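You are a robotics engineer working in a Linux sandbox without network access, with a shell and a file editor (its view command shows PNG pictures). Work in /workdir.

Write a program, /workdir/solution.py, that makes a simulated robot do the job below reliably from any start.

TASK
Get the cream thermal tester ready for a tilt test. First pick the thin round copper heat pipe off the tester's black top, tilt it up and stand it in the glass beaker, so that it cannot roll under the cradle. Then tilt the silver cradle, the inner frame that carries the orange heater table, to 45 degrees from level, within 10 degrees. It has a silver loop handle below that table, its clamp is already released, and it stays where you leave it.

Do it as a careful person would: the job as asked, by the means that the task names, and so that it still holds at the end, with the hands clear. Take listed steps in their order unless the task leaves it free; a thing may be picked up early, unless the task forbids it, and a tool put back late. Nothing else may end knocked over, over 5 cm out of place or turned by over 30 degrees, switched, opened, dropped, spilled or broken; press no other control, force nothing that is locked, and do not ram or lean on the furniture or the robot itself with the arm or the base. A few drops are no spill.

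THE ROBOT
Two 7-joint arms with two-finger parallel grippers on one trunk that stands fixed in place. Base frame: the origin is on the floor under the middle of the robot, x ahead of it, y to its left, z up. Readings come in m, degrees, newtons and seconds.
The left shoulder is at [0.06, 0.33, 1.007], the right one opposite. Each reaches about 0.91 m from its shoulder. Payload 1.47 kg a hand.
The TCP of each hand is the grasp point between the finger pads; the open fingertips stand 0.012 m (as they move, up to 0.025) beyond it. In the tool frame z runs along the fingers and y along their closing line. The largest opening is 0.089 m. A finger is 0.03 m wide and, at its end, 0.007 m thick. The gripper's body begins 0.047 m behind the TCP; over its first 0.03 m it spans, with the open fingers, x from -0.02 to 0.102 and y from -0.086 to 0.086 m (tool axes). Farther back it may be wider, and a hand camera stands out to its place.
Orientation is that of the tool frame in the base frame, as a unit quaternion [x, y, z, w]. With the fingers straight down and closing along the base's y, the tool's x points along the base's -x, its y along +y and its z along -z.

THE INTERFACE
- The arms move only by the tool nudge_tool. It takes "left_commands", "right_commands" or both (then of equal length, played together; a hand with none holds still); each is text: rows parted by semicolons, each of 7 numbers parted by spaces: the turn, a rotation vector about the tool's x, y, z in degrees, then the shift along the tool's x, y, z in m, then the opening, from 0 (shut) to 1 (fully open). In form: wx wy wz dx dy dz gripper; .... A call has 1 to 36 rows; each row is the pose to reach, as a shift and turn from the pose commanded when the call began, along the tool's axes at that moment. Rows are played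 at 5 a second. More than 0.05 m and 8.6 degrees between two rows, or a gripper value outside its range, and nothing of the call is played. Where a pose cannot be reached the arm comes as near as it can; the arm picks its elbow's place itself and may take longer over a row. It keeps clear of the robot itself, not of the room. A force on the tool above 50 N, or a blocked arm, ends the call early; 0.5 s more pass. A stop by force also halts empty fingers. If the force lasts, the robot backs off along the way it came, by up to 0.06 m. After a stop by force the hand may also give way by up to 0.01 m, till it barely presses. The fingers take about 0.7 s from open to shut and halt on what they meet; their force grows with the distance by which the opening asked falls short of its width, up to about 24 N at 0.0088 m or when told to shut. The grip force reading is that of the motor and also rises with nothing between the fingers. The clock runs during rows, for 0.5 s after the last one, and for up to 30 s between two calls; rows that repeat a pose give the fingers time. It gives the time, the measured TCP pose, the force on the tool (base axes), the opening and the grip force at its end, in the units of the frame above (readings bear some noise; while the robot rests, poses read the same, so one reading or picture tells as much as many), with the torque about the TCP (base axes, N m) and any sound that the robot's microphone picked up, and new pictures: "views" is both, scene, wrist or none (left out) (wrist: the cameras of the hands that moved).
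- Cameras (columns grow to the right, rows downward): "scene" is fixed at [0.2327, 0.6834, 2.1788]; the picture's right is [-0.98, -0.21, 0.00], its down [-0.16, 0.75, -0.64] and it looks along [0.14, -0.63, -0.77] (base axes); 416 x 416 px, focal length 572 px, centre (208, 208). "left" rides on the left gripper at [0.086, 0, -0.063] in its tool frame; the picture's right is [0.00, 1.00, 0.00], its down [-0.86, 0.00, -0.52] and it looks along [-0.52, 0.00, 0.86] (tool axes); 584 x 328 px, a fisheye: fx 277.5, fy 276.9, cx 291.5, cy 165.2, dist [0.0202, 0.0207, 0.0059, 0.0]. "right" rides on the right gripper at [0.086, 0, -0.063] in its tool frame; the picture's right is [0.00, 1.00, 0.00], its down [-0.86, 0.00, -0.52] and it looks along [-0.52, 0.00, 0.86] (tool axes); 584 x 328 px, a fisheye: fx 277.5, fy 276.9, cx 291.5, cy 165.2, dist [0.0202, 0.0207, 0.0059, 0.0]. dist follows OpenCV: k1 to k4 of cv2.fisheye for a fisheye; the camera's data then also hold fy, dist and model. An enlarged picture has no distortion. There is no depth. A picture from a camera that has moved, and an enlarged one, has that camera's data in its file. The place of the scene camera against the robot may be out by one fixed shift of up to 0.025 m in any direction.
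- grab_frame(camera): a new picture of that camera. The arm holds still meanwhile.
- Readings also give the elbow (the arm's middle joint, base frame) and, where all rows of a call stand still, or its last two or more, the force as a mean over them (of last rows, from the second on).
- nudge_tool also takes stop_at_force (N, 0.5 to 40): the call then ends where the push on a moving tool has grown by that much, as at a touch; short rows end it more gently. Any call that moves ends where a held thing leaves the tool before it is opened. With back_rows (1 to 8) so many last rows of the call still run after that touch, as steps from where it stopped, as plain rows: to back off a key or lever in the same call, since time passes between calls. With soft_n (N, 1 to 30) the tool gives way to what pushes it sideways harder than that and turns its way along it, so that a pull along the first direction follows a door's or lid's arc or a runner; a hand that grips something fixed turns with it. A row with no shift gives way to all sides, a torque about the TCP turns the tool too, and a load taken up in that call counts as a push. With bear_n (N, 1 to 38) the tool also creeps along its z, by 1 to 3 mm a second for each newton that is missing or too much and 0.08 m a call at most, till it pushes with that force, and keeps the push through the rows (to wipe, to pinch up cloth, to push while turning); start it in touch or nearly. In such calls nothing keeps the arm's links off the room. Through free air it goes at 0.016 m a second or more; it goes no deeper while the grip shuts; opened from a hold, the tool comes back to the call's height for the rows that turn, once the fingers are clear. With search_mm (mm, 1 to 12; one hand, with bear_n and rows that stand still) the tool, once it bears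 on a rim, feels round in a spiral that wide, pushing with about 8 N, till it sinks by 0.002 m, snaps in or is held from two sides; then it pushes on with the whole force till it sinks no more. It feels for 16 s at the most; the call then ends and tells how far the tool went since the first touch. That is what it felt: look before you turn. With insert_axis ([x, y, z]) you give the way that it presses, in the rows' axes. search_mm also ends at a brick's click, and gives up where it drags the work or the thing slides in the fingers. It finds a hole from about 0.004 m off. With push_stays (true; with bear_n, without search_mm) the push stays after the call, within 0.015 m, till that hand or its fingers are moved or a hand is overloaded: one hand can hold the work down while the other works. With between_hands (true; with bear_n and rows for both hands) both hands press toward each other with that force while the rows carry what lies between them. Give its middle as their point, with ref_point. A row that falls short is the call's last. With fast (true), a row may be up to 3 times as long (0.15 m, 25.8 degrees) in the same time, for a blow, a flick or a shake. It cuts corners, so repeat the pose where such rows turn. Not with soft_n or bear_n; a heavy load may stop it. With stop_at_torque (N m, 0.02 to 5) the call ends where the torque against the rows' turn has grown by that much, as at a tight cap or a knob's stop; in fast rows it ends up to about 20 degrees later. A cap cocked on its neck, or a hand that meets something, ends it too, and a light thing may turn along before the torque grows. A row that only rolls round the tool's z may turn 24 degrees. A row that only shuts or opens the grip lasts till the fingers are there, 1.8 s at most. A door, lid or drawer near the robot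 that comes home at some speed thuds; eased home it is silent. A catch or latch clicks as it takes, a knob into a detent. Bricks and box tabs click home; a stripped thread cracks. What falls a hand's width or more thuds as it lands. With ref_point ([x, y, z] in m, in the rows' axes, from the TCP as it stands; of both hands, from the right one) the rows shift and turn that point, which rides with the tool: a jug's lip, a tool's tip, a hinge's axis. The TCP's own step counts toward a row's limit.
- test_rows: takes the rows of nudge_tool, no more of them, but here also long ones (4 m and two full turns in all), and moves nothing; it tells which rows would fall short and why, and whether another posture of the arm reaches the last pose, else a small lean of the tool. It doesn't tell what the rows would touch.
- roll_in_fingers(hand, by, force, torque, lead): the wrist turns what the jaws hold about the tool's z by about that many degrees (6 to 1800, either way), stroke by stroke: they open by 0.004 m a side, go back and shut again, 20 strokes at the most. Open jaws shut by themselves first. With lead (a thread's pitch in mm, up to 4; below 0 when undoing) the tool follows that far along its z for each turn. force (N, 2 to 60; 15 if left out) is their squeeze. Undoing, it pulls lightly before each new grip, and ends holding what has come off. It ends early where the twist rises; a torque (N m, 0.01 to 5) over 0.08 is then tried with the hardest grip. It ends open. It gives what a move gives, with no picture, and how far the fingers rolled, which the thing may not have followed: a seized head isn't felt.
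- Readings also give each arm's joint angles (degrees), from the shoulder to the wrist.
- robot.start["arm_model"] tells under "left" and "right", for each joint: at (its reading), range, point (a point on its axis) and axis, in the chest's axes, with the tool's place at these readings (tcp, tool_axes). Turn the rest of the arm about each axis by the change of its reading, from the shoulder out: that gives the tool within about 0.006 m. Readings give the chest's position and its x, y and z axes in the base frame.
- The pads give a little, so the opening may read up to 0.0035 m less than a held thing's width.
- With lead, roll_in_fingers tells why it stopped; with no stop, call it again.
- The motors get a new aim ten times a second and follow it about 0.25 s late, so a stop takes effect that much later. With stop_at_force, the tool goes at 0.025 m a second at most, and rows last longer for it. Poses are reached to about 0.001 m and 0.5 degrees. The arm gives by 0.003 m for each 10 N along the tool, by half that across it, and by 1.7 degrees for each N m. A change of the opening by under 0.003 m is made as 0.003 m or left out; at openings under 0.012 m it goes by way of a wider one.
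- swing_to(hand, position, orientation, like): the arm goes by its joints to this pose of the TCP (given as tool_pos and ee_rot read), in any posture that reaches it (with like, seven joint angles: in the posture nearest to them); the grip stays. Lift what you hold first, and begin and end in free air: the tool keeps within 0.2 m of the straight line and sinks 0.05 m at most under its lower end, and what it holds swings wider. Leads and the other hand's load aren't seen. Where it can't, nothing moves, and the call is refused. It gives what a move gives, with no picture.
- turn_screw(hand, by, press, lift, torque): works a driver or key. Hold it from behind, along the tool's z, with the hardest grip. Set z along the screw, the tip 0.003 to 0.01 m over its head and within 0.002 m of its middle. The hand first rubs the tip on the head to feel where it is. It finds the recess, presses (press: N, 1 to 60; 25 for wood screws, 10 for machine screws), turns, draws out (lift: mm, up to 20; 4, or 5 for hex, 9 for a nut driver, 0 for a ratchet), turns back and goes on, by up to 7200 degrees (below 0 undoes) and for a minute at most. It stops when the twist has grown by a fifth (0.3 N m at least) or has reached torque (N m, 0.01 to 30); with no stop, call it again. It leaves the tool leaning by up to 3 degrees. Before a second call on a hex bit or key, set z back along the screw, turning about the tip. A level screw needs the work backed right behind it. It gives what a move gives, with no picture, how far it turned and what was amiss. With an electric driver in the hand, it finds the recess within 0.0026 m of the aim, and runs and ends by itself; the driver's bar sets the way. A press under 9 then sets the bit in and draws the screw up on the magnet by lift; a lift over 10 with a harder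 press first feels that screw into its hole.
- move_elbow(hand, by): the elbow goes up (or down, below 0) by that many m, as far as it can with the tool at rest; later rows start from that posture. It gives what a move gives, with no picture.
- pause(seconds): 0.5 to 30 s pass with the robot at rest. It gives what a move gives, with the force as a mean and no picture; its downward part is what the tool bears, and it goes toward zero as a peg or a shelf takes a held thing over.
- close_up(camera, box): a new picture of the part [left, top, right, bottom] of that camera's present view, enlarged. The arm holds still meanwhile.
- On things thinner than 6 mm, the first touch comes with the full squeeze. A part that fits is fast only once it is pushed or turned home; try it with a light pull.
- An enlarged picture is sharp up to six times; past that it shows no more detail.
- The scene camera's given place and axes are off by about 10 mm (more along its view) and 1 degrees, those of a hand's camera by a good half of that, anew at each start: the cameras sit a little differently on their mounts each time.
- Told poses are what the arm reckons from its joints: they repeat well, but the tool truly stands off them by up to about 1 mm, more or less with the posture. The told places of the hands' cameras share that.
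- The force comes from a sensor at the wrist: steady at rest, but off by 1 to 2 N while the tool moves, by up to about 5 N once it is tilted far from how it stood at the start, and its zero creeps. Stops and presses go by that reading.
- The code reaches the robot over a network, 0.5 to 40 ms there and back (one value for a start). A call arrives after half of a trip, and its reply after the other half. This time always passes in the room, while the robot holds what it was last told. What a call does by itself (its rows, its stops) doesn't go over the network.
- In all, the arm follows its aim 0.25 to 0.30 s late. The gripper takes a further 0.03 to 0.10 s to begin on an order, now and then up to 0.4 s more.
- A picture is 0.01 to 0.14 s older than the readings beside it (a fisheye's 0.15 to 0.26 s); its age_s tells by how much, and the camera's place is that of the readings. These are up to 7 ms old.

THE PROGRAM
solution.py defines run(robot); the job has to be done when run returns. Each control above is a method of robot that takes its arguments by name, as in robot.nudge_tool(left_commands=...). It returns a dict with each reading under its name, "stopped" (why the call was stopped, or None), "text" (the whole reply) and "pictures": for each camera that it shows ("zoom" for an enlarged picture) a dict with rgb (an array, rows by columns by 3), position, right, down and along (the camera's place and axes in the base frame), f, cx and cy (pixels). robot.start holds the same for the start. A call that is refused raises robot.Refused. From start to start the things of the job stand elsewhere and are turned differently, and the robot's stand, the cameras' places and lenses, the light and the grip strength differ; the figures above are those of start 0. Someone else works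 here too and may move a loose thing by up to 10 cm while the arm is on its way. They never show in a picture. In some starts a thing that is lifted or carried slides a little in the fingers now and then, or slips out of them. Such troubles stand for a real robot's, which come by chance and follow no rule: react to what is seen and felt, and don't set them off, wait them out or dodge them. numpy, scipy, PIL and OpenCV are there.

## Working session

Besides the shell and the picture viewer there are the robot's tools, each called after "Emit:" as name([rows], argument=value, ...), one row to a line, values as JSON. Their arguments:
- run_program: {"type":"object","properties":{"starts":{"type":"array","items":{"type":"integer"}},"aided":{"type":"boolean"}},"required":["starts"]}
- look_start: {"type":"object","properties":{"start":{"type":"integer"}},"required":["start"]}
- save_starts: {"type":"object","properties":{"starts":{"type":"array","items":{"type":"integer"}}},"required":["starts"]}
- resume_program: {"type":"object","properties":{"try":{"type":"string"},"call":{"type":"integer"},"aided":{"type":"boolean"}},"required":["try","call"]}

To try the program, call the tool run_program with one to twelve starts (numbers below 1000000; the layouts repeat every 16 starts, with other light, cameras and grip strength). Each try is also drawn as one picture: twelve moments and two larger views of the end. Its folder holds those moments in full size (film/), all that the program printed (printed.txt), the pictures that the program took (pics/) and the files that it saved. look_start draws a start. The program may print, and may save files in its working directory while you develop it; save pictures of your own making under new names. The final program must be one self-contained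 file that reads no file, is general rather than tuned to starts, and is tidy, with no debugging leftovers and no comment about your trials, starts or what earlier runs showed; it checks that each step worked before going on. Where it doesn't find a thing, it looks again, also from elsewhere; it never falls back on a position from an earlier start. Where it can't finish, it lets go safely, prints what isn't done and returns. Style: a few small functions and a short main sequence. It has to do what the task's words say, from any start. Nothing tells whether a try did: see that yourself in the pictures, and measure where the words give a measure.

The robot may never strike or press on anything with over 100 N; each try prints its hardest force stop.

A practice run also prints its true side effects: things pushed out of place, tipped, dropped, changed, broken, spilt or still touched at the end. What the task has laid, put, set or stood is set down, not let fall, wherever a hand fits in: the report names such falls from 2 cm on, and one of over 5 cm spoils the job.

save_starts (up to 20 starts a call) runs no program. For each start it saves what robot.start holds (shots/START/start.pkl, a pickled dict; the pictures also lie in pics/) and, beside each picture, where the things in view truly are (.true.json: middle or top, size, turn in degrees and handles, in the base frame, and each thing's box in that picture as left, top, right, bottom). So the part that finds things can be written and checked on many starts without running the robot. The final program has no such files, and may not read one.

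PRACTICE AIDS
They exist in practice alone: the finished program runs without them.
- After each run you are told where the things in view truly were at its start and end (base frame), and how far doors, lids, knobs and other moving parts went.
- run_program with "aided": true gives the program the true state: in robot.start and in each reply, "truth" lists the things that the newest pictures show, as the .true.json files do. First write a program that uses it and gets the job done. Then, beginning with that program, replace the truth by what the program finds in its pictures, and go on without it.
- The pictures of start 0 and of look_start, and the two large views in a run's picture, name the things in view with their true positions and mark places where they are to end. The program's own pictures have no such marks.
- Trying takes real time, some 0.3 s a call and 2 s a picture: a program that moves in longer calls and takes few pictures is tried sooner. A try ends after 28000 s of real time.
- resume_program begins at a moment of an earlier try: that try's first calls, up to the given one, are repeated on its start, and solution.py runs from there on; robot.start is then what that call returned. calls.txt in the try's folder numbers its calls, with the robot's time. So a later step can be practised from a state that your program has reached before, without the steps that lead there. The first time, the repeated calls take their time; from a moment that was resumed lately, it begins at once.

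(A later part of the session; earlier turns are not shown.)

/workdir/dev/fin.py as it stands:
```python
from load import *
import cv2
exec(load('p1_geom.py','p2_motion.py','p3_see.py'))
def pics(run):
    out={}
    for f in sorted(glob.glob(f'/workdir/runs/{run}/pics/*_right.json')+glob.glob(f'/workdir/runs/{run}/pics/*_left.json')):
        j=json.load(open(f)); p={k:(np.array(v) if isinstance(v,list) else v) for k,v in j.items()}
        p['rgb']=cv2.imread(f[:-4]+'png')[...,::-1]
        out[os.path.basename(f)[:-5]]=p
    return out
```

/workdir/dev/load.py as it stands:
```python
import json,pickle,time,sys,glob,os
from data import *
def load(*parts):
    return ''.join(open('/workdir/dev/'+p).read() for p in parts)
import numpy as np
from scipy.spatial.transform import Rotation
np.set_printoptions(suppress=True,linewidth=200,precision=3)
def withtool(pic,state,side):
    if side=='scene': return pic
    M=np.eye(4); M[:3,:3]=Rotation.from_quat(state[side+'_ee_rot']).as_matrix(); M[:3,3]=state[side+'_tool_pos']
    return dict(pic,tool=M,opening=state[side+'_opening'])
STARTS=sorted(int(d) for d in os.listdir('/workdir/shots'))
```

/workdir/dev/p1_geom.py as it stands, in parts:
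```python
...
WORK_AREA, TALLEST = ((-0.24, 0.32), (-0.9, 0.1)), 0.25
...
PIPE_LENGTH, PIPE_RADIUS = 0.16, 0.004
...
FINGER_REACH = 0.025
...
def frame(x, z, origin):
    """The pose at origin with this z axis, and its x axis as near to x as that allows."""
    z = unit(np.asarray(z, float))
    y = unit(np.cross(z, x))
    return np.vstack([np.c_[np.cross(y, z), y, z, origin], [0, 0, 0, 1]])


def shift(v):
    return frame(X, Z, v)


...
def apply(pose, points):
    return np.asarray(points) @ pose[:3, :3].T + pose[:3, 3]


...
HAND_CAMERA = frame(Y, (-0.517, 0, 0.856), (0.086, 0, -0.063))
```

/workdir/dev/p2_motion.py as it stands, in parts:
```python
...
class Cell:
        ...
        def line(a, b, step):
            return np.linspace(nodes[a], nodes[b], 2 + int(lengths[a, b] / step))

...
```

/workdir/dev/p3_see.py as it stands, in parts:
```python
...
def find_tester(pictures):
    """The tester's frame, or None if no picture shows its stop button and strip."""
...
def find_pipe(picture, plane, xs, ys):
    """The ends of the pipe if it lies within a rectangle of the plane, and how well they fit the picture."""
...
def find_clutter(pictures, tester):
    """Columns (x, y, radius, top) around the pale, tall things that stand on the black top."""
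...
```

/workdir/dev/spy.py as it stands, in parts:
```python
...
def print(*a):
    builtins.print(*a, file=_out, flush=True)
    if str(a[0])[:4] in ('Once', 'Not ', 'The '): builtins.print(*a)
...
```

Emit:
run_program(starts=[117,118,119,121,123,124,125,127,129,132,162,168])

```text
start 117: the program ran to its end; ended at 95 s after 57 calls; force stops 0; side effects: none; picture: runs/027_start117/film.png
truly, at the start (base frame, m): round heat pipe middle [0.513, -0.331, 0.916], turned -7.0 degrees; glass beaker middle [0.467, -0.108, 0.959], turned -123.0 degrees; tester tilting cradle middle [0.617, 0.171, 1.227], turned to -0.0 degrees (shut 0.0, open 90.0); tester cold plate ram middle [0.618, 0.161, 1.346], slid to 0.0 (shut 0.0, open 0.093); thermal tester start button middle [0.46, 0.3, 0.913], slid to -0.0 (shut 0.0, open 0.004); thermal tester emergency stop middle [0.46, -0.245, 0.934], slid to 0.0 (shut 0.0, open 0.008); thermal tester stop button middle [0.46, 0.18, 0.913], slid to -0.0 (shut 0.0, open 0.004); lid middle [0.665, -0.305, 1.016], turned -145.0 degrees; alcohol spray bottle trigger middle [0.727, -0.267, 1.115], turned to -0.0 degrees (shut 0.0, open 20.0); grease tub middle [0.665, -0.305, 0.966], turned -145.0 degrees
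truly, at the end (base frame, m): round heat pipe middle [0.468, -0.094, 0.986], turned -90.0 degrees; glass beaker middle [0.467, -0.107, 0.959], turned -123.0 degrees; tester tilting cradle middle [0.583, 0.171, 1.245], turned to 42.3 degrees (shut 0.0, open 90.0); tester cold plate ram middle [0.663, 0.161, 1.331], slid to 0.0004 (shut 0.0, open 0.093); tester tilt clamp middle [0.633, 0.352, 1.335], turned to 90.0 degrees (shut 0.0, open 90.0); thermal tester stop button middle [0.46, 0.18, 0.913], slid to -0.0 (shut 0.0, open 0.004); thermal tester start button middle [0.46, 0.3, 0.913], slid to -0.0 (shut 0.0, open 0.004)
truly, parts that move: tester tilting cradle turns from 0 (shut) to 90 (open) degrees: -0 at the start, -0 to 42.4 on the way, 42.3 at the end; tester cold plate ram slides from 0 (shut) to 93 (open) mm: 0 at the start, 0 to 0.4 on the way, 0.4 at the end; thermal tester start button slides from 0 (shut) to 4 (open) mm: -0 at the start, -0 to -0 on the way, -0 at the end; thermal tester emergency stop slides from 0 (shut) to 8 (open) mm: 0 at the start, 0 to 0 on the way, 0 at the end; thermal tester stop button slides from 0 (shut) to 4 (open) mm: -0 at the start, -0 to -0 on the way, -0 at the end; alcohol spray bottle trigger turns from 0 (shut) to 20 (open) degrees: -0 at the start, -0 to -0 on the way, -0 at the end; tester tilt clamp turns from 0 (shut) to 90 (open) degrees: 90 at the start, 90 to 90 on the way, 90 at the end
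The pipe stands in the beaker and the cradle is tilted by 46 degrees.

start 118: the program ran to its end; ended at 130 s after 75 calls; force stops 0; side effects: none; picture: runs/027_start118/film.png
truly, at the start (base frame, m): round heat pipe middle [0.592, -0.166, 0.915], turned -45.0 degrees; glass beaker middle [0.656, -0.529, 0.957], turned -147.0 degrees; tester tilting cradle middle [0.667, 0.171, 1.227], turned to -0.0 degrees (shut 0.0, open 90.0); tester cold plate ram middle [0.668, 0.161, 1.346], slid to 0.0 (shut 0.0, open 0.093); thermal tester start button middle [0.51, 0.3, 0.913], slid to -0.0 (shut 0.0, open 0.004); thermal tester emergency stop middle [0.51, -0.245, 0.934], slid to 0.0 (shut 0.0, open 0.008); thermal tester stop button middle [0.51, 0.18, 0.913], slid to -0.0 (shut 0.0, open 0.004); lid middle [0.715, -0.305, 1.016], turned -145.0 degrees
truly, at the end (base frame, m): round heat pipe middle [0.663, -0.543, 0.984], turned -61.0 degrees; glass beaker middle [0.657, -0.53, 0.957], turned -147.0 degrees; tester tilting cradle middle [0.632, 0.171, 1.245], turned to 43.6 degrees (shut 0.0, open 90.0); tester cold plate ram middle [0.714, 0.161, 1.33], slid to 0.0004 (shut 0.0, open 0.093); tester tilt clamp middle [0.683, 0.352, 1.335], turned to 90.0 degrees (shut 0.0, open 90.0); thermal tester stop button middle [0.51, 0.18, 0.913], slid to -0.0 (shut 0.0, open 0.004)
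truly, parts that move: tester tilting cradle turns from 0 (shut) to 90 (open) degrees: -0 at the start, -0 to 43.6 on the way, 43.6 at the end; tester cold plate ram slides from 0 (shut) to 93 (open) mm: 0 at the start, 0 to 0.4 on the way, 0.4 at the end; thermal tester start button slides from 0 (shut) to 4 (open) mm: -0 at the start, -0 to -0 on the way, -0 at the end; thermal tester emergency stop slides from 0 (shut) to 8 (open) mm: 0 at the start, 0 to 0 on the way, 0 at the end; thermal tester stop button slides from 0 (shut) to 4 (open) mm: -0 at the start, -0 to -0 on the way, -0 at the end; alcohol spray bottle trigger turns from 0 (shut) to 20 (open) degrees: -0 at the start, -0 to -0 on the way, -0 at the end; tester tilt clamp turns from 0 (shut) to 90 (open) degrees: 90 at the start, 90 to 90 on the way, 90 at the end
Once more, as the pipe lies elsewhere now
The pipe stands in the beaker and the cradle is tilted by 44 degrees.

start 119: the program ran to its end; ended at 165 s after 103 calls; force stops 0; side effects: none; picture: runs/027_start119/film.png
truly, at the start (base frame, m): round heat pipe middle [0.453, -0.027, 0.916], turned 72.0 degrees; glass beaker middle [0.466, -0.37, 0.959], turned -147.0 degrees; force stand middle [-2.319, 0.927, 0.975], turned 90.0 degrees; tester tilting cradle middle [0.617, 0.121, 1.227], turned to -0.0 degrees (shut 0.0, open 90.0); thermal tester emergency stop middle [0.46, -0.295, 0.934], slid to 0.0 (shut 0.0, open 0.008); thermal tester start button middle [0.46, 0.25, 0.913], slid to -0.0 (shut 0.0, open 0.004); tester cold plate ram middle [0.618, 0.111, 1.346], slid to 0.0 (shut 0.0, open 0.093); lid middle [0.665, -0.355, 1.016], turned -145.0 degrees; thermal tester stop button middle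 [0.46, 0.13, 0.913], slid to -0.0 (shut 0.0, open 0.004); alcohol spray bottle trigger middle [0.727, -0.317, 1.115], turned to -0.0 degrees (shut 0.0, open 20.0); grease tub middle [0.665, -0.355, 0.966], turned -145.0 degrees
truly, at the end (base frame, m): round heat pipe middle [0.47, -0.386, 0.986], turned 104.0 degrees; glass beaker middle [0.467, -0.371, 0.959], turned -147.0 degrees; force stand middle [-2.319, 0.927, 0.975], turned 90.0 degrees; tester tilting cradle middle [0.581, 0.121, 1.247], turned to 45.3 degrees (shut 0.0, open 90.0); tester cold plate ram middle [0.666, 0.111, 1.329], slid to 0.0004 (shut 0.0, open 0.093); tester tilt clamp middle [0.633, 0.302, 1.335], turned to 90.0 degrees (shut 0.0, open 90.0); thermal tester stop button middle [0.46, 0.13, 0.913], slid to -0.0 (shut 0.0, open 0.004)
truly, parts that move: tester tilting cradle turns from 0 (shut) to 90 (open) degrees: -0 at the start, -0 to 45.3 on the way, 45.3 at the end; thermal tester emergency stop slides from 0 (shut) to 8 (open) mm: 0 at the start, 0 to 0 on the way, 0 at the end; thermal tester start button slides from 0 (shut) to 4 (open) mm: -0 at the start, -0 to -0 on the way, -0 at the end; tester cold plate ram slides from 0 (shut) to 93 (open) mm: 0 at the start, 0 to 0.4 on the way, 0.4 at the end; thermal tester stop button slides from 0 (shut) to 4 (open) mm: -0 at the start, -0 to -0 on the way, -0 at the end; alcohol spray bottle trigger turns from 0 (shut) to 20 (open) degrees: -0 at the start, -0 to -0 on the way, -0 at the end; tester tilt clamp turns from 0 (shut) to 90 (open) degrees: 90 at the start, 90 to 90 on the way, 90 at the end
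Once more, as the pipe is not in sight
Once more, as the pipe left the fingers
The pipe stands in the beaker and the cradle is tilted by 45 degrees.

start 121: the program ran to its end; ended at 180 s after 107 calls; force stops 0; side effects: none; picture: runs/027_start121/film.png
truly, at the start (base frame, m): round heat pipe middle [0.468, -0.111, 0.916], turned -108.0 degrees; glass beaker middle [0.673, -0.151, 0.957], turned 53.0 degrees; tester tilting cradle middle [0.617, 0.121, 1.227], turned to -0.0 degrees (shut 0.0, open 90.0); thermal tester emergency stop middle [0.46, -0.295, 0.934], slid to 0.0 (shut 0.0, open 0.008); tester cold plate ram middle [0.618, 0.111, 1.346], slid to 0.0 (shut 0.0, open 0.093); tester tilt clamp middle [0.633, 0.302, 1.335], turned to 90.0 degrees (shut 0.0, open 90.0); lid middle [0.665, -0.355, 1.016], turned -145.0 degrees; alcohol spray bottle trigger middle [0.727, -0.317, 1.115], turned to -0.0 degrees (shut 0.0, open 20.0); grease tub middle [0.665, -0.355, 0.966], turned -145.0 degrees
truly, at the end (base frame, m): round heat pipe middle [0.689, -0.147, 0.984], turned 13.0 degrees; glass beaker middle [0.674, -0.151, 0.957], turned 53.0 degrees; tester tilting cradle middle [0.581, 0.121, 1.247], turned to 45.6 degrees (shut 0.0, open 90.0); tester cold plate ram middle [0.666, 0.111, 1.329], slid to 0.0004 (shut 0.0, open 0.093); tester tilt clamp middle [0.633, 0.302, 1.335], turned to 90.0 degrees (shut 0.0, open 90.0); thermal tester stop button middle [0.46, 0.13, 0.913], slid to -0.0 (shut 0.0, open 0.004)
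truly, parts that move: tester tilting cradle turns from 0 (shut) to 90 (open) degrees: -0 at the start, -0 to 45.6 on the way, 45.6 at the end; thermal tester emergency stop slides from 0 (shut) to 8 (open) mm: 0 at the start, 0 to 0 on the way, 0 at the end; tester cold plate ram slides from 0 (shut) to 93 (open) mm: 0 at the start, 0 to 0.4 on the way, 0.4 at the end; tester tilt clamp turns from 0 (shut) to 90 (open) degrees: 90 at the start, 90 to 90 on the way, 90 at the end; alcohol spray bottle trigger turns from 0 (shut) to 20 (open) degrees: -0 at the start, -0 to -0 on the way, -0 at the end; thermal tester stop button slides from 0 (shut) to 4 (open) mm: -0 at the start, -0 to -0 on the way, -0 at the end; thermal tester start button slides from 0 (shut) to 4 (open) mm: -0 at the start, -0 to -0 on the way, -0 at the end
Once more, as the pipe left the fingers
The pipe stands in the beaker and the cradle is tilted by 45 degrees.

start 123: the program ran to its end; ended at 139 s after 78 calls; force stops 0; side effects: none; picture: runs/027_start123/film.png
truly, at the start (base frame, m): round heat pipe middle [0.519, 0.027, 0.916], turned 87.0 degrees; glass beaker middle [0.493, -0.139, 0.959], turned 100.0 degrees; tester tilting cradle middle [0.667, 0.171, 1.227], turned to -0.0 degrees (shut 0.0, open 90.0); thermal tester emergency stop middle [0.51, -0.245, 0.934], slid to 0.0 (shut 0.0, open 0.008); thermal tester start button middle [0.51, 0.3, 0.913], slid to -0.0 (shut 0.0, open 0.004); thermal tester stop button middle [0.51, 0.18, 0.913], slid to -0.0 (shut 0.0, open 0.004); tester cold plate ram middle [0.668, 0.161, 1.346], slid to 0.0 (shut 0.0, open 0.093); lid middle [0.715, -0.305, 1.016], turned -145.0 degrees
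truly, at the end (base frame, m): round heat pipe middle [0.49, -0.122, 0.986], turned -79.0 degrees; glass beaker middle [0.493, -0.138, 0.959], turned 100.0 degrees; tester tilting cradle middle [0.632, 0.171, 1.245], turned to 43.1 degrees (shut 0.0, open 90.0); tester cold plate ram middle [0.714, 0.161, 1.331], slid to 0.0004 (shut 0.0, open 0.093); tester tilt clamp middle [0.683, 0.352, 1.335], turned to 90.0 degrees (shut 0.0, open 90.0); thermal tester stop button middle [0.51, 0.18, 0.913], slid to -0.0 (shut 0.0, open 0.004)
truly, parts that move: tester tilting cradle turns from 0 (shut) to 90 (open) degrees: -0 at the start, -0 to 43.1 on the way, 43.1 at the end; thermal tester emergency stop slides from 0 (shut) to 8 (open) mm: 0 at the start, 0 to 0 on the way, 0 at the end; thermal tester start button slides from 0 (shut) to 4 (open) mm: -0 at the start, -0 to -0 on the way, -0 at the end; thermal tester stop button slides from 0 (shut) to 4 (open) mm: -0 at the start, -0 to -0 on the way, -0 at the end; tester cold plate ram slides from 0 (shut) to 93 (open) mm: 0 at the start, 0 to 0.4 on the way, 0.4 at the end; alcohol spray bottle trigger turns from 0 (shut) to 20 (open) degrees: -0 at the start, -0 to -0 on the way, -0 at the end; tester tilt clamp turns from 0 (shut) to 90 (open) degrees: 90 at the start, 90 to 90 on the way, 90 at the end
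The pipe stands in the beaker and the cradle is tilted by 44 degrees.

start 124: the program ran to its end; ended at 125 s after 72 calls; force stops 0; side effects: none; picture: runs/027_start124/film.png
truly, at the start (base frame, m): round heat pipe middle [0.471, -0.285, 0.916], turned -148.0 degrees; glass beaker middle [0.558, -0.481, 0.957], turned 16.0 degrees; tester tilting cradle middle [0.617, 0.221, 1.227], turned to -0.0 degrees (shut 0.0, open 90.0); tester cold plate ram middle [0.618, 0.211, 1.346], slid to 0.0 (shut 0.0, open 0.093); thermal tester start button middle [0.46, 0.35, 0.913], slid to -0.0 (shut 0.0, open 0.004); thermal tester stop button middle [0.46, 0.23, 0.913], slid to -0.0 (shut 0.0, open 0.004)
truly, at the end (base frame, m): round heat pipe middle [0.563, -0.494, 0.985], turned -81.0 degrees; glass beaker middle [0.558, -0.481, 0.957], turned 16.0 degrees; tester tilting cradle middle [0.582, 0.221, 1.246], turned to 44.7 degrees (shut 0.0, open 90.0); tester cold plate ram middle [0.665, 0.211, 1.33], slid to 0.0004 (shut 0.0, open 0.093); tester tilt clamp middle [0.633, 0.402, 1.335], turned to 90.0 degrees (shut 0.0, open 90.0); thermal tester stop button middle [0.46, 0.23, 0.913], slid to -0.0 (shut 0.0, open 0.004)
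truly, parts that move: tester tilting cradle turns from 0 (shut) to 90 (open) degrees: -0 at the start, -0 to 44.7 on the way, 44.7 at the end; tester cold plate ram slides from 0 (shut) to 93 (open) mm: 0 at the start, 0 to 0.4 on the way, 0.4 at the end; thermal tester start button slides from 0 (shut) to 4 (open) mm: -0 at the start, -0 to -0 on the way, -0 at the end; thermal tester stop button slides from 0 (shut) to 4 (open) mm: -0 at the start, -0 to -0 on the way, -0 at the end; alcohol spray bottle trigger turns from 0 (shut) to 20 (open) degrees: -0 at the start, -0 to -0 on the way, -0 at the end; thermal tester emergency stop slides from 0 (shut) to 8 (open) mm: 0 at the start, 0 to 0 on the way, 0 at the end; tester computer flap turns from 0 (shut) to 100 (open) degrees: 0 at the start, 0 to 0 on the way, 0 at the end; tester tilt clamp turns from 0 (shut) to 90 (open) degrees: 90 at the start, 90 to 90 on the way, 90 at the end
Once more, as the pipe lies elsewhere now
The pipe stands in the beaker and the cradle is tilted by 46 degrees.

start 125: the program ran to its end; ended at 303 s after 183 calls; force stops 0; side effects: none; picture: runs/027_start125/film.png
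truly, at the start (base frame, m): round heat pipe middle [0.441, -0.037, 0.916], turned -24.0 degrees; glass beaker middle [0.409, -0.262, 0.959], turned 171.0 degrees; tester tilting cradle middle [0.567, 0.221, 1.227], turned to -0.0 degrees (shut 0.0, open 90.0); tester cold plate ram middle [0.568, 0.211, 1.346], slid to 0.0 (shut 0.0, open 0.093); thermal tester emergency stop middle [0.41, -0.195, 0.934], slid to 0.0 (shut 0.0, open 0.008); lid middle [0.615, -0.255, 1.016], turned -145.0 degrees; alcohol spray bottle trigger middle [0.677, -0.217, 1.115], turned to -0.0 degrees (shut 0.0, open 20.0); grease tub middle [0.615, -0.255, 0.966], turned -145.0 degrees; alcohol spray bottle middle [0.665, -0.185, 1.035], turned 110.0 degrees; insulating block middle [0.495, -0.6, 0.925], turned -82.0 degrees
truly, at the end (base frame, m): round heat pipe middle [0.393, -0.234, 0.986], turned 120.0 degrees; glass beaker middle [0.401, -0.248, 0.959], turned 175.0 degrees; tester tilting cradle middle [0.531, 0.221, 1.247], turned to 45.2 degrees (shut 0.0, open 90.0); tester cold plate ram middle [0.615, 0.211, 1.329], slid to 0.0004 (shut 0.0, open 0.093); tester tilt clamp middle [0.583, 0.402, 1.335], turned to 90.0 degrees (shut 0.0, open 90.0); thermal tester stop button middle [0.41, 0.23, 0.913], slid to -0.0 (shut 0.0, open 0.004)
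truly, parts that move: tester tilting cradle turns from 0 (shut) to 90 (open) degrees: -0 at the start, -0 to 45.2 on the way, 45.2 at the end; tester cold plate ram slides from 0 (shut) to 93 (open) mm: 0 at the start, 0 to 0.4 on the way, 0.4 at the end; thermal tester emergency stop slides from 0 (shut) to 8 (open) mm: 0 at the start, 0 to 0.1 on the way, 0.1 at the end; alcohol spray bottle trigger turns from 0 (shut) to 20 (open) degrees: -0 at the start, -0 to -0 on the way, -0 at the end; thermal tester stop button slides from 0 (shut) to 4 (open) mm: -0 at the start, -0 to -0 on the way, -0 at the end; thermal tester start button slides from 0 (shut) to 4 (open) mm: -0 at the start, -0 to -0 on the way, -0 at the end; tester tilt clamp turns from 0 (shut) to 90 (open) degrees: 90 at the start, 90 to 90 on the way, 90 at the end
Once more, as the pipe does not go into the beaker
Once more, as the pipe left the fingers
Once more, as the pipe left the fingers
The pipe stands in the beaker and the cradle is tilted by 45 degrees.

start 127: the program ran to its end; ended at 133 s after 73 calls; force stops 0; side effects: none; picture: runs/027_start127/film.png
truly, at the start (base frame, m): round heat pipe middle [0.524, -0.004, 0.916], turned -61.0 degrees; glass beaker middle [0.6, -0.549, 0.957], turned 101.0 degrees; tester tilting cradle middle [0.667, 0.121, 1.227], turned to -0.0 degrees (shut 0.0, open 90.0); thermal tester start button middle [0.51, 0.25, 0.913], slid to -0.0 (shut 0.0, open 0.004); tester cold plate ram middle [0.668, 0.111, 1.346], slid to 0.0 (shut 0.0, open 0.093); thermal tester emergency stop middle [0.51, -0.295, 0.934], slid to 0.0 (shut 0.0, open 0.008); thermal tester stop button middle [0.51, 0.13, 0.913], slid to -0.0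 (shut 0.0, open 0.004); lid middle [0.715, -0.355, 1.016], turned -145.0 degrees
truly, at the end (base frame, m): round heat pipe middle [0.604, -0.563, 0.983], turned -79.0 degrees; glass beaker middle [0.601, -0.549, 0.957], turned 101.0 degrees; tester tilting cradle middle [0.632, 0.121, 1.246], turned to 43.9 degrees (shut 0.0, open 90.0); tester cold plate ram middle [0.714, 0.111, 1.33], slid to 0.0004 (shut 0.0, open 0.093); tester tilt clamp middle [0.683, 0.302, 1.335], turned to 90.0 degrees (shut 0.0, open 90.0); thermal tester stop button middle [0.51, 0.13, 0.913], slid to -0.0 (shut 0.0, open 0.004)
truly, parts that move: tester tilting cradle turns from 0 (shut) to 90 (open) degrees: -0 at the start, -0 to 43.9 on the way, 43.9 at the end; thermal tester start button slides from 0 (shut) to 4 (open) mm: -0 at the start, -0 to -0 on the way, -0 at the end; tester cold plate ram slides from 0 (shut) to 93 (open) mm: 0 at the start, 0 to 0.4 on the way, 0.4 at the end; thermal tester emergency stop slides from 0 (shut) to 8 (open) mm: 0 at the start, 0 to 0 on the way, 0 at the end; thermal tester stop button slides from 0 (shut) to 4 (open) mm: -0 at the start, -0 to -0 on the way, -0 at the end; alcohol spray bottle trigger turns from 0 (shut) to 20 (open) degrees: -0 at the start, -0 to -0 on the way, -0 at the end; tester tilt clamp turns from 0 (shut) to 90 (open) degrees: 90 at the start, 90 to 90 on the way, 90 at the end
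The pipe stands in the beaker and the cradle is tilted by 44 degrees.

start 129: the program ran to its end; ended at 192 s after 104 calls; force stops 0; side effects: none; picture: runs/027_start129/film.png
truly, at the start (base frame, m): round heat pipe middle [0.627, -0.288, 0.914], turned -98.0 degrees; glass beaker middle [0.494, -0.329, 0.959], turned -103.0 degrees; tester tilting cradle middle [0.667, 0.171, 1.227], turned to -0.0 degrees (shut 0.0, open 90.0); thermal tester emergency stop middle [0.51, -0.245, 0.934], slid to 0.0 (shut 0.0, open 0.008); thermal tester start button middle [0.51, 0.3, 0.913], slid to -0.0 (shut 0.0, open 0.004); thermal tester stop button middle [0.51, 0.18, 0.913], slid to -0.0 (shut 0.0, open 0.004); tester cold plate ram middle [0.668, 0.161, 1.346], slid to 0.0 (shut 0.0, open 0.093); lid middle [0.715, -0.305, 1.016], turned -145.0 degrees
truly, at the end (base frame, m): round heat pipe middle [0.518, -0.321, 0.985], turned 83.0 degrees; glass beaker middle [0.517, -0.336, 0.959], turned -95.0 degrees; tester tilting cradle middle [0.631, 0.171, 1.246], turned to 44.6 degrees (shut 0.0, open 90.0); tester cold plate ram middle [0.715, 0.161, 1.33], slid to 0.0004 (shut 0.0, open 0.093); thermal tester stop button middle [0.51, 0.18, 0.913], slid to -0.0 (shut 0.0, open 0.004); thermal tester start button middle [0.51, 0.3, 0.913], slid to -0.0 (shut 0.0, open 0.004)
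truly, parts that move: tester tilting cradle turns from 0 (shut) to 90 (open) degrees: -0 at the start, -0 to 44.6 on the way, 44.6 at the end; thermal tester emergency stop slides from 0 (shut) to 8 (open) mm: 0 at the start, 0 to 0 on the way, 0 at the end; thermal tester start button slides from 0 (shut) to 4 (open) mm: -0 at the start, -0 to -0 on the way, -0 at the end; thermal tester stop button slides from 0 (shut) to 4 (open) mm: -0 at the start, -0 to -0 on the way, -0 at the end; tester cold plate ram slides from 0 (shut) to 93 (open) mm: 0 at the start, 0 to 0.4 on the way, 0.4 at the end; alcohol spray bottle trigger turns from 0 (shut) to 20 (open) degrees: -0 at the start, -0 to -0 on the way, -0 at the end; tester computer flap turns from 0 (shut) to 100 (open) degrees: 0 at the start, 0 to 0 on the way, 0 at the end
Once more, as something is in the way to the pipe
Once more, as something is in the way to the pipe
Once more, as something is in the way to the pipe
Once more, as something is in the way to the pipe
The pipe stands in the beaker and the cradle is tilted by 46 degrees.

start 132: the program ran to its end; ended at 139 s after 78 calls; force stops 0; side effects: none; picture: runs/027_start132/film.png
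truly, at the start (base frame, m): round heat pipe middle [0.473, 0.031, 0.916], turned -48.0 degrees; glass beaker middle [0.557, -0.436, 0.957], turned -118.0 degrees; tester tilting cradle middle [0.617, 0.171, 1.227], turned to -0.0 degrees (shut 0.0, open 90.0); thermal tester emergency stop middle [0.46, -0.245, 0.934], slid to 0.0 (shut 0.0, open 0.008); tester cold plate ram middle [0.618, 0.161, 1.346], slid to 0.0 (shut 0.0, open 0.093); lid middle [0.665, -0.305, 1.016], turned -145.0 degrees; tester tilt clamp middle [0.633, 0.352, 1.335], turned to 90.0 degrees (shut 0.0, open 90.0); alcohol spray bottle trigger middle [0.727, -0.267, 1.115], turned to -0.0 degrees (shut 0.0, open 20.0); grease tub middle [0.665, -0.305, 0.966], turned -145.0 degrees
truly, at the end (base frame, m): round heat pipe middle [0.563, -0.422, 0.983], turned -125.0 degrees; glass beaker middle [0.557, -0.436, 0.957], turned -118.0 degrees; tester tilting cradle middle [0.581, 0.171, 1.247], turned to 45.3 degrees (shut 0.0, open 90.0); tester cold plate ram middle [0.666, 0.161, 1.329], slid to 0.0004 (shut 0.0, open 0.093); tester tilt clamp middle [0.633, 0.352, 1.335], turned to 90.0 degrees (shut 0.0, open 90.0); thermal tester stop button middle [0.46, 0.18, 0.913], slid to -0.0 (shut 0.0, open 0.004); thermal tester start button middle [0.46, 0.3, 0.913], slid to -0.0 (shut 0.0, open 0.004)
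truly, parts that move: tester tilting cradle turns from 0 (shut) to 90 (open) degrees: -0 at the start, -0 to 45.3 on the way, 45.3 at the end; thermal tester emergency stop slides from 0 (shut) to 8 (open) mm: 0 at the start, 0 to 0 on the way, 0 at the end; tester cold plate ram slides from 0 (shut) to 93 (open) mm: 0 at the start, 0 to 0.4 on the way, 0.4 at the end; tester tilt clamp turns from 0 (shut) to 90 (open) degrees: 90 at the start, 90 to 90 on the way, 90 at the end; alcohol spray bottle trigger turns from 0 (shut) to 20 (open) degrees: -0 at the start, -0 to -0 on the way, -0 at the end; thermal tester stop button slides from 0 (shut) to 4 (open) mm: -0 at the start, -0 to -0 on the way, -0 at the end; thermal tester start button slides from 0 (shut) to 4 (open) mm: -0 at the start, -0 to -0 on the way, -0 at the end
The pipe stands in the beaker and the cradle is tilted by 45 degrees.

start 162: the program ran to its end; ended at 299 s after 159 calls; force stops 0; side effects: none; picture: runs/027_start162/film.png
truly, at the start (base frame, m): round heat pipe middle [0.46, -0.63, 0.914], turned 142.0 degrees; glass beaker middle [0.381, -0.502, 0.957], turned 178.0 degrees; tester tilting cradle middle [0.592, -0.351, 1.227], turned to -0.0 degrees (shut 0.0, open 90.0); tester cold plate ram middle [0.586, -0.358, 1.346], slid to 0.0 (shut 0.0, open 0.093)
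truly, at the end (base frame, m): round heat pipe middle [0.592, -0.652, 0.914], turned -136.0 degrees; glass beaker middle [0.381, -0.502, 0.957], turned 178.0 degrees; tester tilting cradle middle [0.592, -0.351, 1.227], turned to -0.0 degrees (shut 0.0, open 90.0); alcohol spray bottle middle [0.375, -0.707, 1.035], turned 65.0 degrees; tester cold plate ram middle [0.586, -0.358, 1.346], slid to 0.0 (shut 0.0, open 0.093); thermal tester emergency stop middle [0.187, -0.534, 0.934], slid to 0.0 (shut 0.0, open 0.008)
truly, parts that move: tester tilting cradle turns from 0 (shut) to 90 (open) degrees: -0 at the start, -0 to -0 on the way, -0 at the end; tester cold plate ram slides from 0 (shut) to 93 (open) mm: 0 at the start, 0 to 0 on the way, 0 at the end; alcohol spray bottle trigger turns from 0 (shut) to 20 (open) degrees: -0 at the start, -0 to -0 on the way, -0 at the end; thermal tester emergency stop slides from 0 (shut) to 8 (open) mm: 0 at the start, 0 to 0 on the way, 0 at the end; thermal tester stop button slides from 0 (shut) to 4 (open) mm: -0 at the start, -0 to -0 on the way, -0 at the end; tester keyboard drawer slides from 0 (shut) to 270 (open) mm: 0 at the start, 0 to 0 on the way, 0 at the end
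Once more, as the pipe is not in sight
Once more, as something is in the way to the pipe
Not done: standing the pipe in the beaker and tilting the cradle (the pipe was not seen to stand in the beaker).

start 168: the program ran to its end; ended at 375 s after 234 calls; force stops 0; side effects: none; picture: runs/027_start168/film.png
truly, at the start (base frame, m): round heat pipe middle [0.373, -0.564, 0.914], turned -36.0 degrees; glass beaker middle [0.093, -0.643, 0.959], turned -3.0 degrees; tester tilting cradle middle [0.522, -0.351, 1.227], turned to -0.0 degrees (shut 0.0, open 90.0); tester cold plate ram middle [0.516, -0.358, 1.346], slid to 0.0 (shut 0.0, open 0.093)
truly, at the end (base frame, m): round heat pipe middle [0.11, -0.648, 0.985], turned 172.0 degrees; glass beaker middle [0.094, -0.643, 0.959], turned -3.0 degrees; tester tilting cradle middle [0.498, -0.327, 1.245], turned to 42.4 degrees (shut 0.0, open 90.0); tester cold plate ram middle [0.548, -0.39, 1.331], slid to 0.0004 (shut 0.0, open 0.093); tester tilt clamp middle [0.661, -0.233, 1.335], turned to 90.0 degrees (shut 0.0, open 90.0); thermal tester stop button middle [0.417, -0.233, 0.913], slid to -0.0 (shut 0.0, open 0.004)
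truly, parts that move: tester tilting cradle turns from 0 (shut) to 90 (open) degrees: -0 at the start, -0 to 42.4 on the way, 42.4 at the end; tester cold plate ram slides from 0 (shut) to 93 (open) mm: 0 at the start, 0 to 0.4 on the way, 0.4 at the end; thermal tester emergency stop slides from 0 (shut) to 8 (open) mm: 0 at the start, 0 to 0 on the way, 0 at the end; alcohol spray bottle trigger turns from 0 (shut) to 20 (open) degrees: -0 at the start, -0 to -0 on the way, -0 at the end; thermal tester stop button slides from 0 (shut) to 4 (open) mm: -0 at the start, -0 to -0 on the way, -0 at the end; thermal tester start button slides from 0 (shut) to 4 (open) mm: -0 at the start, -0 to -0 on the way, -0 at the end; tester tilt clamp turns from 0 (shut) to 90 (open) degrees: 90 at the start, 90 to 90 on the way, 90 at the end
Once more, as the pipe lies elsewhere now
Once more, as the pipe lies elsewhere now
Once more, as the pipe lies elsewhere now
Once more, as the pipe lies elsewhere now
Once more, as the pipe lies elsewhere now
Once more, as the pipe lies elsewhere now
Once more, as the pipe lies elsewhere now
Once more, as the pipe lies elsewhere now
Once more, as the pipe left the fingers
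Once more, as the pipe lies elsewhere now
Once more, as the pipe lies elsewhere now
Once more, as the fingers missed the pipe
The pipe stands in the beaker and the cradle is tilted by 45 degrees.
```

View /workdir/runs/027_start162/film.png

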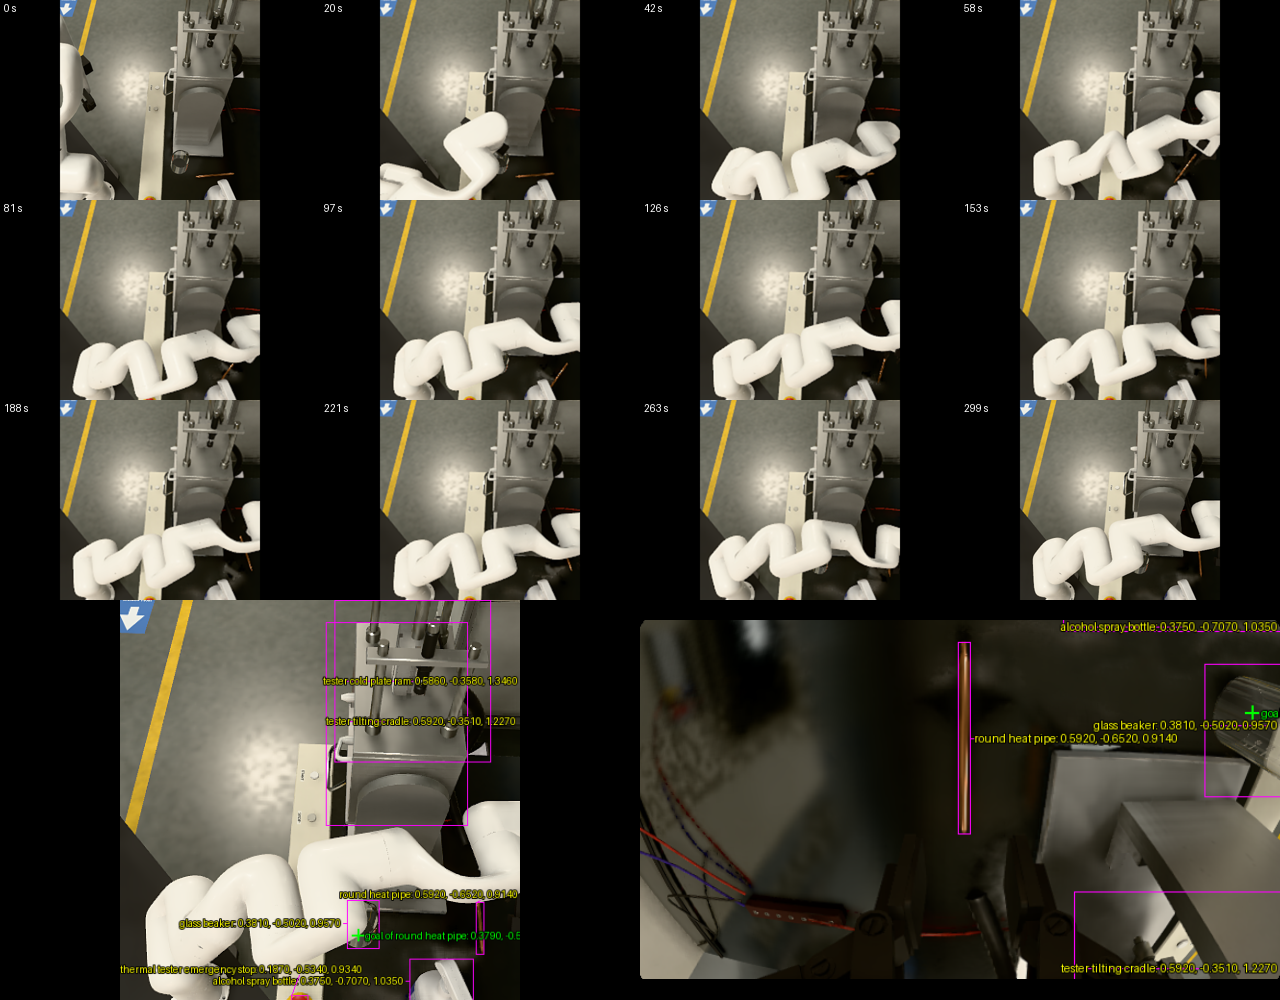

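```bash
cd /workdir/dev; export OMP_NUM_THREADS=1; cat > fp.py <<'E'
from fin import *
run=sys.argv[1]; P=pics(run)
for p in P.values():
    cam=frame(p['right'],p['along'],p['position'])
    p['tool']=cam@np.linalg.inv(HAND_CAMERA); p['opening']=0.0355
N=[n for n in P if n[:3]!='000']
S=[P[n] for n in N[:3]]
T=find_tester(S); I=np.linalg.inv(T); print('tester',T[:2,3],np.degrees(np.arctan2(T[1,0],T[0,0])).round(1))
C=find_clutter(S,T); print('clutter',apply(I,np.c_[C[:,:2],0*C[:,0]])[:,:2].round(3).tolist())
for n in N[:int(sys.argv[2])]:
    p=P[n]
    e,f=find_pipe(p,T@shift(PIPE_RADIUS*Z),*WORK_AREA); e=apply(I,e)
    e=e[np.argsort(e[:,0])]
    tips=apply(I@p['tool'],FINGER_REACH*Z)
    print(n[:3],*('%.0f'%v for v in 1000*e[:,:2].ravel()),'f%.2f'%f,'cam',*('%.0f'%v for v in 1000*apply(I,p['position'])),'tips',*('%.0f'%v for v in 1000*tips), 'lean %.0f'%np.degrees(np.arccos(-p['tool'][2,2])))
E
python3 fp.py 027_start162 60 > o1.txt & python3 fp.py 027_start168 36 > o2.txt; wait; cat o1.txt o2.txt
```

```text
tester [ 0.593 -0.356] -44.8
clutter [[0.031, -0.455], [0.091, -0.37]]
009 11 -304 169 -282 f0.68 cam -234 -565 413 tips -148 -588 328 lean 2
011 8 -293 167 -273 f0.30 cam -262 -391 414 tips -173 -391 329 lean 2
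013 8 -282 167 -264 f0.65 cam -243 -249 414 tips -155 -250 328 lean 2
017 16 -289 176 -272 f0.68 cam -90 -260 288 tips -59 -298 175 lean 25
020 25 -298 184 -274 f0.65 cam -34 -258 357 tips -8 -312 250 lean 30
027 25 -291 184 -276 f0.60 cam 196 -188 143 tips 102 -258 110 lean 30
030 26 -295 184 -267 f0.48 cam 152 -224 53 tips 53 -289 20 lean 30
042 100 -312 198 -186 f0.53 cam 217 -156 121 tips 146 -250 87 lean 30
044 96 -320 195 -194 f0.53 cam 237 -135 190 tips 176 -214 118 lean 10
047 97 -317 196 -191 f0.50 cam 222 -159 86 tips 160 -238 15 lean 10
058 122 -310 222 -185 f0.50 cam 260 -131 182 tips 199 -210 110 lean 10
061 127 -308 224 -181 f0.48 cam 255 -141 204 tips 202 -209 117 lean 0
064 203 23 216 -137 f0.17 cam 255 -141 99 tips 203 -209 11 lean 0
067 142 -352 241 -227 f0.34 cam 255 -141 205 tips 203 -209 117 lean 0
071 145 -357 243 -230 f0.58 cam 263 -193 189 tips 204 -273 117 lean 10
074 144 -362 238 -233 f0.53 cam 253 -215 86 tips 193 -295 15 lean 10
085 192 -319 248 -169 f0.61 cam 258 -134 173 tips 222 -227 101 lean 10
088 196 -309 251 -159 f0.60 cam 253 -156 189 tips 218 -250 117 lean 10
092 195 -311 252 -162 f0.61 cam 253 -154 192 tips 218 -247 120 lean 10
096 193 -316 255 -168 f0.62 cam 263 -134 204 tips 232 -214 116 lean 0
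098 195 -317 250 -167 f0.49 cam 266 -140 101 tips 233 -219 12 lean 0
109 229 -290 241 -131 f0.61 cam 242 -104 203 tips 234 -189 115 lean 0
111 228 -291 244 -131 f0.62 cam 241 -126 205 tips 235 -212 117 lean 0
114 230 -298 240 -138 f0.51 cam 244 -126 100 tips 236 -212 12 lean 0
124 224 -107 255 -263 f0.60 cam 220 -105 203 tips 238 -189 115 lean 0
130 220 -109 255 -266 f0.47 cam 256 -270 168 tips 234 -161 115 lean 20
133 220 -119 253 -276 f0.37 cam 247 -232 70 tips 223 -124 16 lean 20
141 216 -113 251 -269 f0.53 cam 255 -283 166 tips 232 -174 113 lean 20
143 215 -110 249 -266 f0.61 cam 252 -273 204 tips 233 -189 116 lean 0
146 210 -102 251 -257 f0.49 cam 249 -271 101 tips 231 -187 13 lean 0
156 234 -133 275 -288 f0.58 cam 276 -279 169 tips 254 -196 82 lean 0
158 235 -124 269 -281 f0.44 cam 210 -375 247 tips 236 -276 178 lean 12
160 232 -122 270 -278 f0.47 cam 207 -367 247 tips 234 -268 178 lean 12
164 234 -126 280 -280 f0.48 cam 233 -288 168 tips 236 -177 115 lean 20
166 234 -136 281 -288 f0.43 cam 242 -252 71 tips 238 -141 18 lean 20
174 235 -125 241 -285 f0.52 cam 244 -302 166 tips 240 -191 113 lean 20
177 235 -122 240 -282 f0.58 cam 241 -289 204 tips 238 -203 116 lean 0
180 235 -281 239 -121 f0.50 cam 240 -286 100 tips 237 -200 12 lean 0
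190 200 -288 205 -128 f0.60 cam 206 -288 203 tips 207 -202 115 lean 0
tester [ 0.504 -0.367] -45.3
clutter [[0.031, -0.47], [0.096, -0.39]]
014 -17 -221 141 -193 f0.65 cam -209 -679 417 tips -200 -677 294 lean 48
020 -43 -266 115 -242 f0.65 cam -239 -405 416 tips -150 -405 331 lean 2
022 -45 -256 114 -234 f0.69 cam -221 -262 416 tips -132 -261 331 lean 2
026 -311 -398 -153 -375 f0.04 cam -136 -509 291 tips -104 -546 179 lean 25
035 -16 -228 142 -209 f0.68 cam 262 -214 144 tips 144 -230 111 lean 30
046 -36 -263 121 -233 f0.64 cam -122 -326 143 tips -25 -258 110 lean 30
059 -24 -232 134 -207 f0.52 cam 89 -240 208 tips 5 -255 120 lean 0
071 -37 -263 121 -235 f0.67 cam -136 -335 144 tips -42 -263 111 lean 30
081 -23 -231 136 -209 f0.52 cam 90 -240 207 tips 6 -256 119 lean 0
092 -35 -261 122 -234 f0.66 cam -113 -328 144 tips -17 -259 111 lean 30
103 -24 -233 134 -209 f0.51 cam 89 -240 207 tips 4 -255 119 lean 0
106 -23 -229 137 -211 f0.51 cam 91 -215 104 tips 6 -228 15 lean 0
109 -24 -232 134 -207 f0.54 cam 91 -215 207 tips 6 -228 119 lean 0
121 -40 -260 118 -236 f0.66 cam -158 -300 145 tips -50 -251 111 lean 30
124 -55 -270 102 -234 f0.58 cam -106 -301 54 tips 3 -254 21 lean 30
127 -40 -264 118 -236 f0.67 cam -159 -326 145 tips -51 -279 112 lean 30
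136 -39 -261 120 -236 f0.69 cam -95 -274 208 tips -10 -259 120 lean 0
139 -41 -255 117 -234 f0.65 cam -93 -269 102 tips -8 -256 14 lean 0
149 -52 -265 106 -245 f0.67 cam -247 -343 361 tips -174 -415 293 lean 12
152 75 -882 148 -1025 f0.00 cam -52 -290 362 tips -78 -389 293 lean 12
156 -38 -239 120 -218 f0.59 cam -246 -627 361 tips -225 -606 242 lean 58
158 -26 -237 133 -217 f0.66 cam -206 -672 417 tips -199 -670 294 lean 48
162 -47 -272 111 -252 f0.67 cam -207 -364 417 tips -121 -387 332 lean 2
169 -13 -244 145 -219 f0.59 cam -143 -185 444 tips -156 -182 321 lean 38
171 -19 -258 140 -236 f0.68 cam -58 -497 291 tips -103 -452 186 lean 13
179 -38 -273 120 -251 f0.67 cam -144 -336 144 tips -48 -267 111 lean 30
189 -25 -246 134 -227 f0.53 cam 91 -256 207 tips 6 -268 119 lean 0
191 -24 -244 136 -226 f0.51 cam 91 -234 103 tips 5 -243 15 lean 0
195 -23 -244 135 -221 f0.52 cam 91 -232 207 tips 6 -242 119 lean 0
205 -39 -271 119 -251 f0.66 cam -132 -309 144 tips -23 -261 111 lean 30
207 -47 -275 111 -248 f0.60 cam -86 -308 54 tips 23 -262 21 lean 30
215 -37 -285 123 -272 f0.67 cam -139 -331 145 tips -30 -285 111 lean 30
227 -37 -282 123 -267 f0.69 cam -90 -290 207 tips -5 -283 119 lean 0
229 -38 -277 122 -269 f0.65 cam -91 -285 102 tips -5 -278 15 lean 0
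240 13 -519 63 -671 f0.59 cam -65 -514 292 tips -19 -527 178 lean 38
243 111 -535 172 -683 f0.55 cam -171 -508 268 tips -74 -526 196 lean 53
```

```bash
cd /workdir/dev; cat > vf.py <<'E'
from fin import *
ims=[]
for run in ['027_start168','027_start129','027_start125','027_start117']:
    P=pics(run); N=[n for n in P if n.endswith('right')]
    a=P[N[0]]['rgb']; b=np.max([P[n]['rgb'] for n in N[1:5]],0)
    row=[]
    for im in (a,b):
        im=np.ascontiguousarray((255*(im[...,::-1]/255.)**0.6).astype(np.uint8)); cv2.line(im,(291,130),(291,328),(0,255,255),1)
        row.append(im[130:])
    ims.append(np.hstack(row)); print(run,P[N[0]]['cx'],P[N[0]]['cy'],P[N[0]]['f'])
cv2.imwrite('/workdir/v/m.png',np.vstack(ims))
E
python3 vf.py
```

```text
027_start168 291.5 165.2 277.5
027_start129 291.5 165.2 277.5
027_start125 291.5 165.2 277.5
027_start117 291.5 165.2 277.5
```

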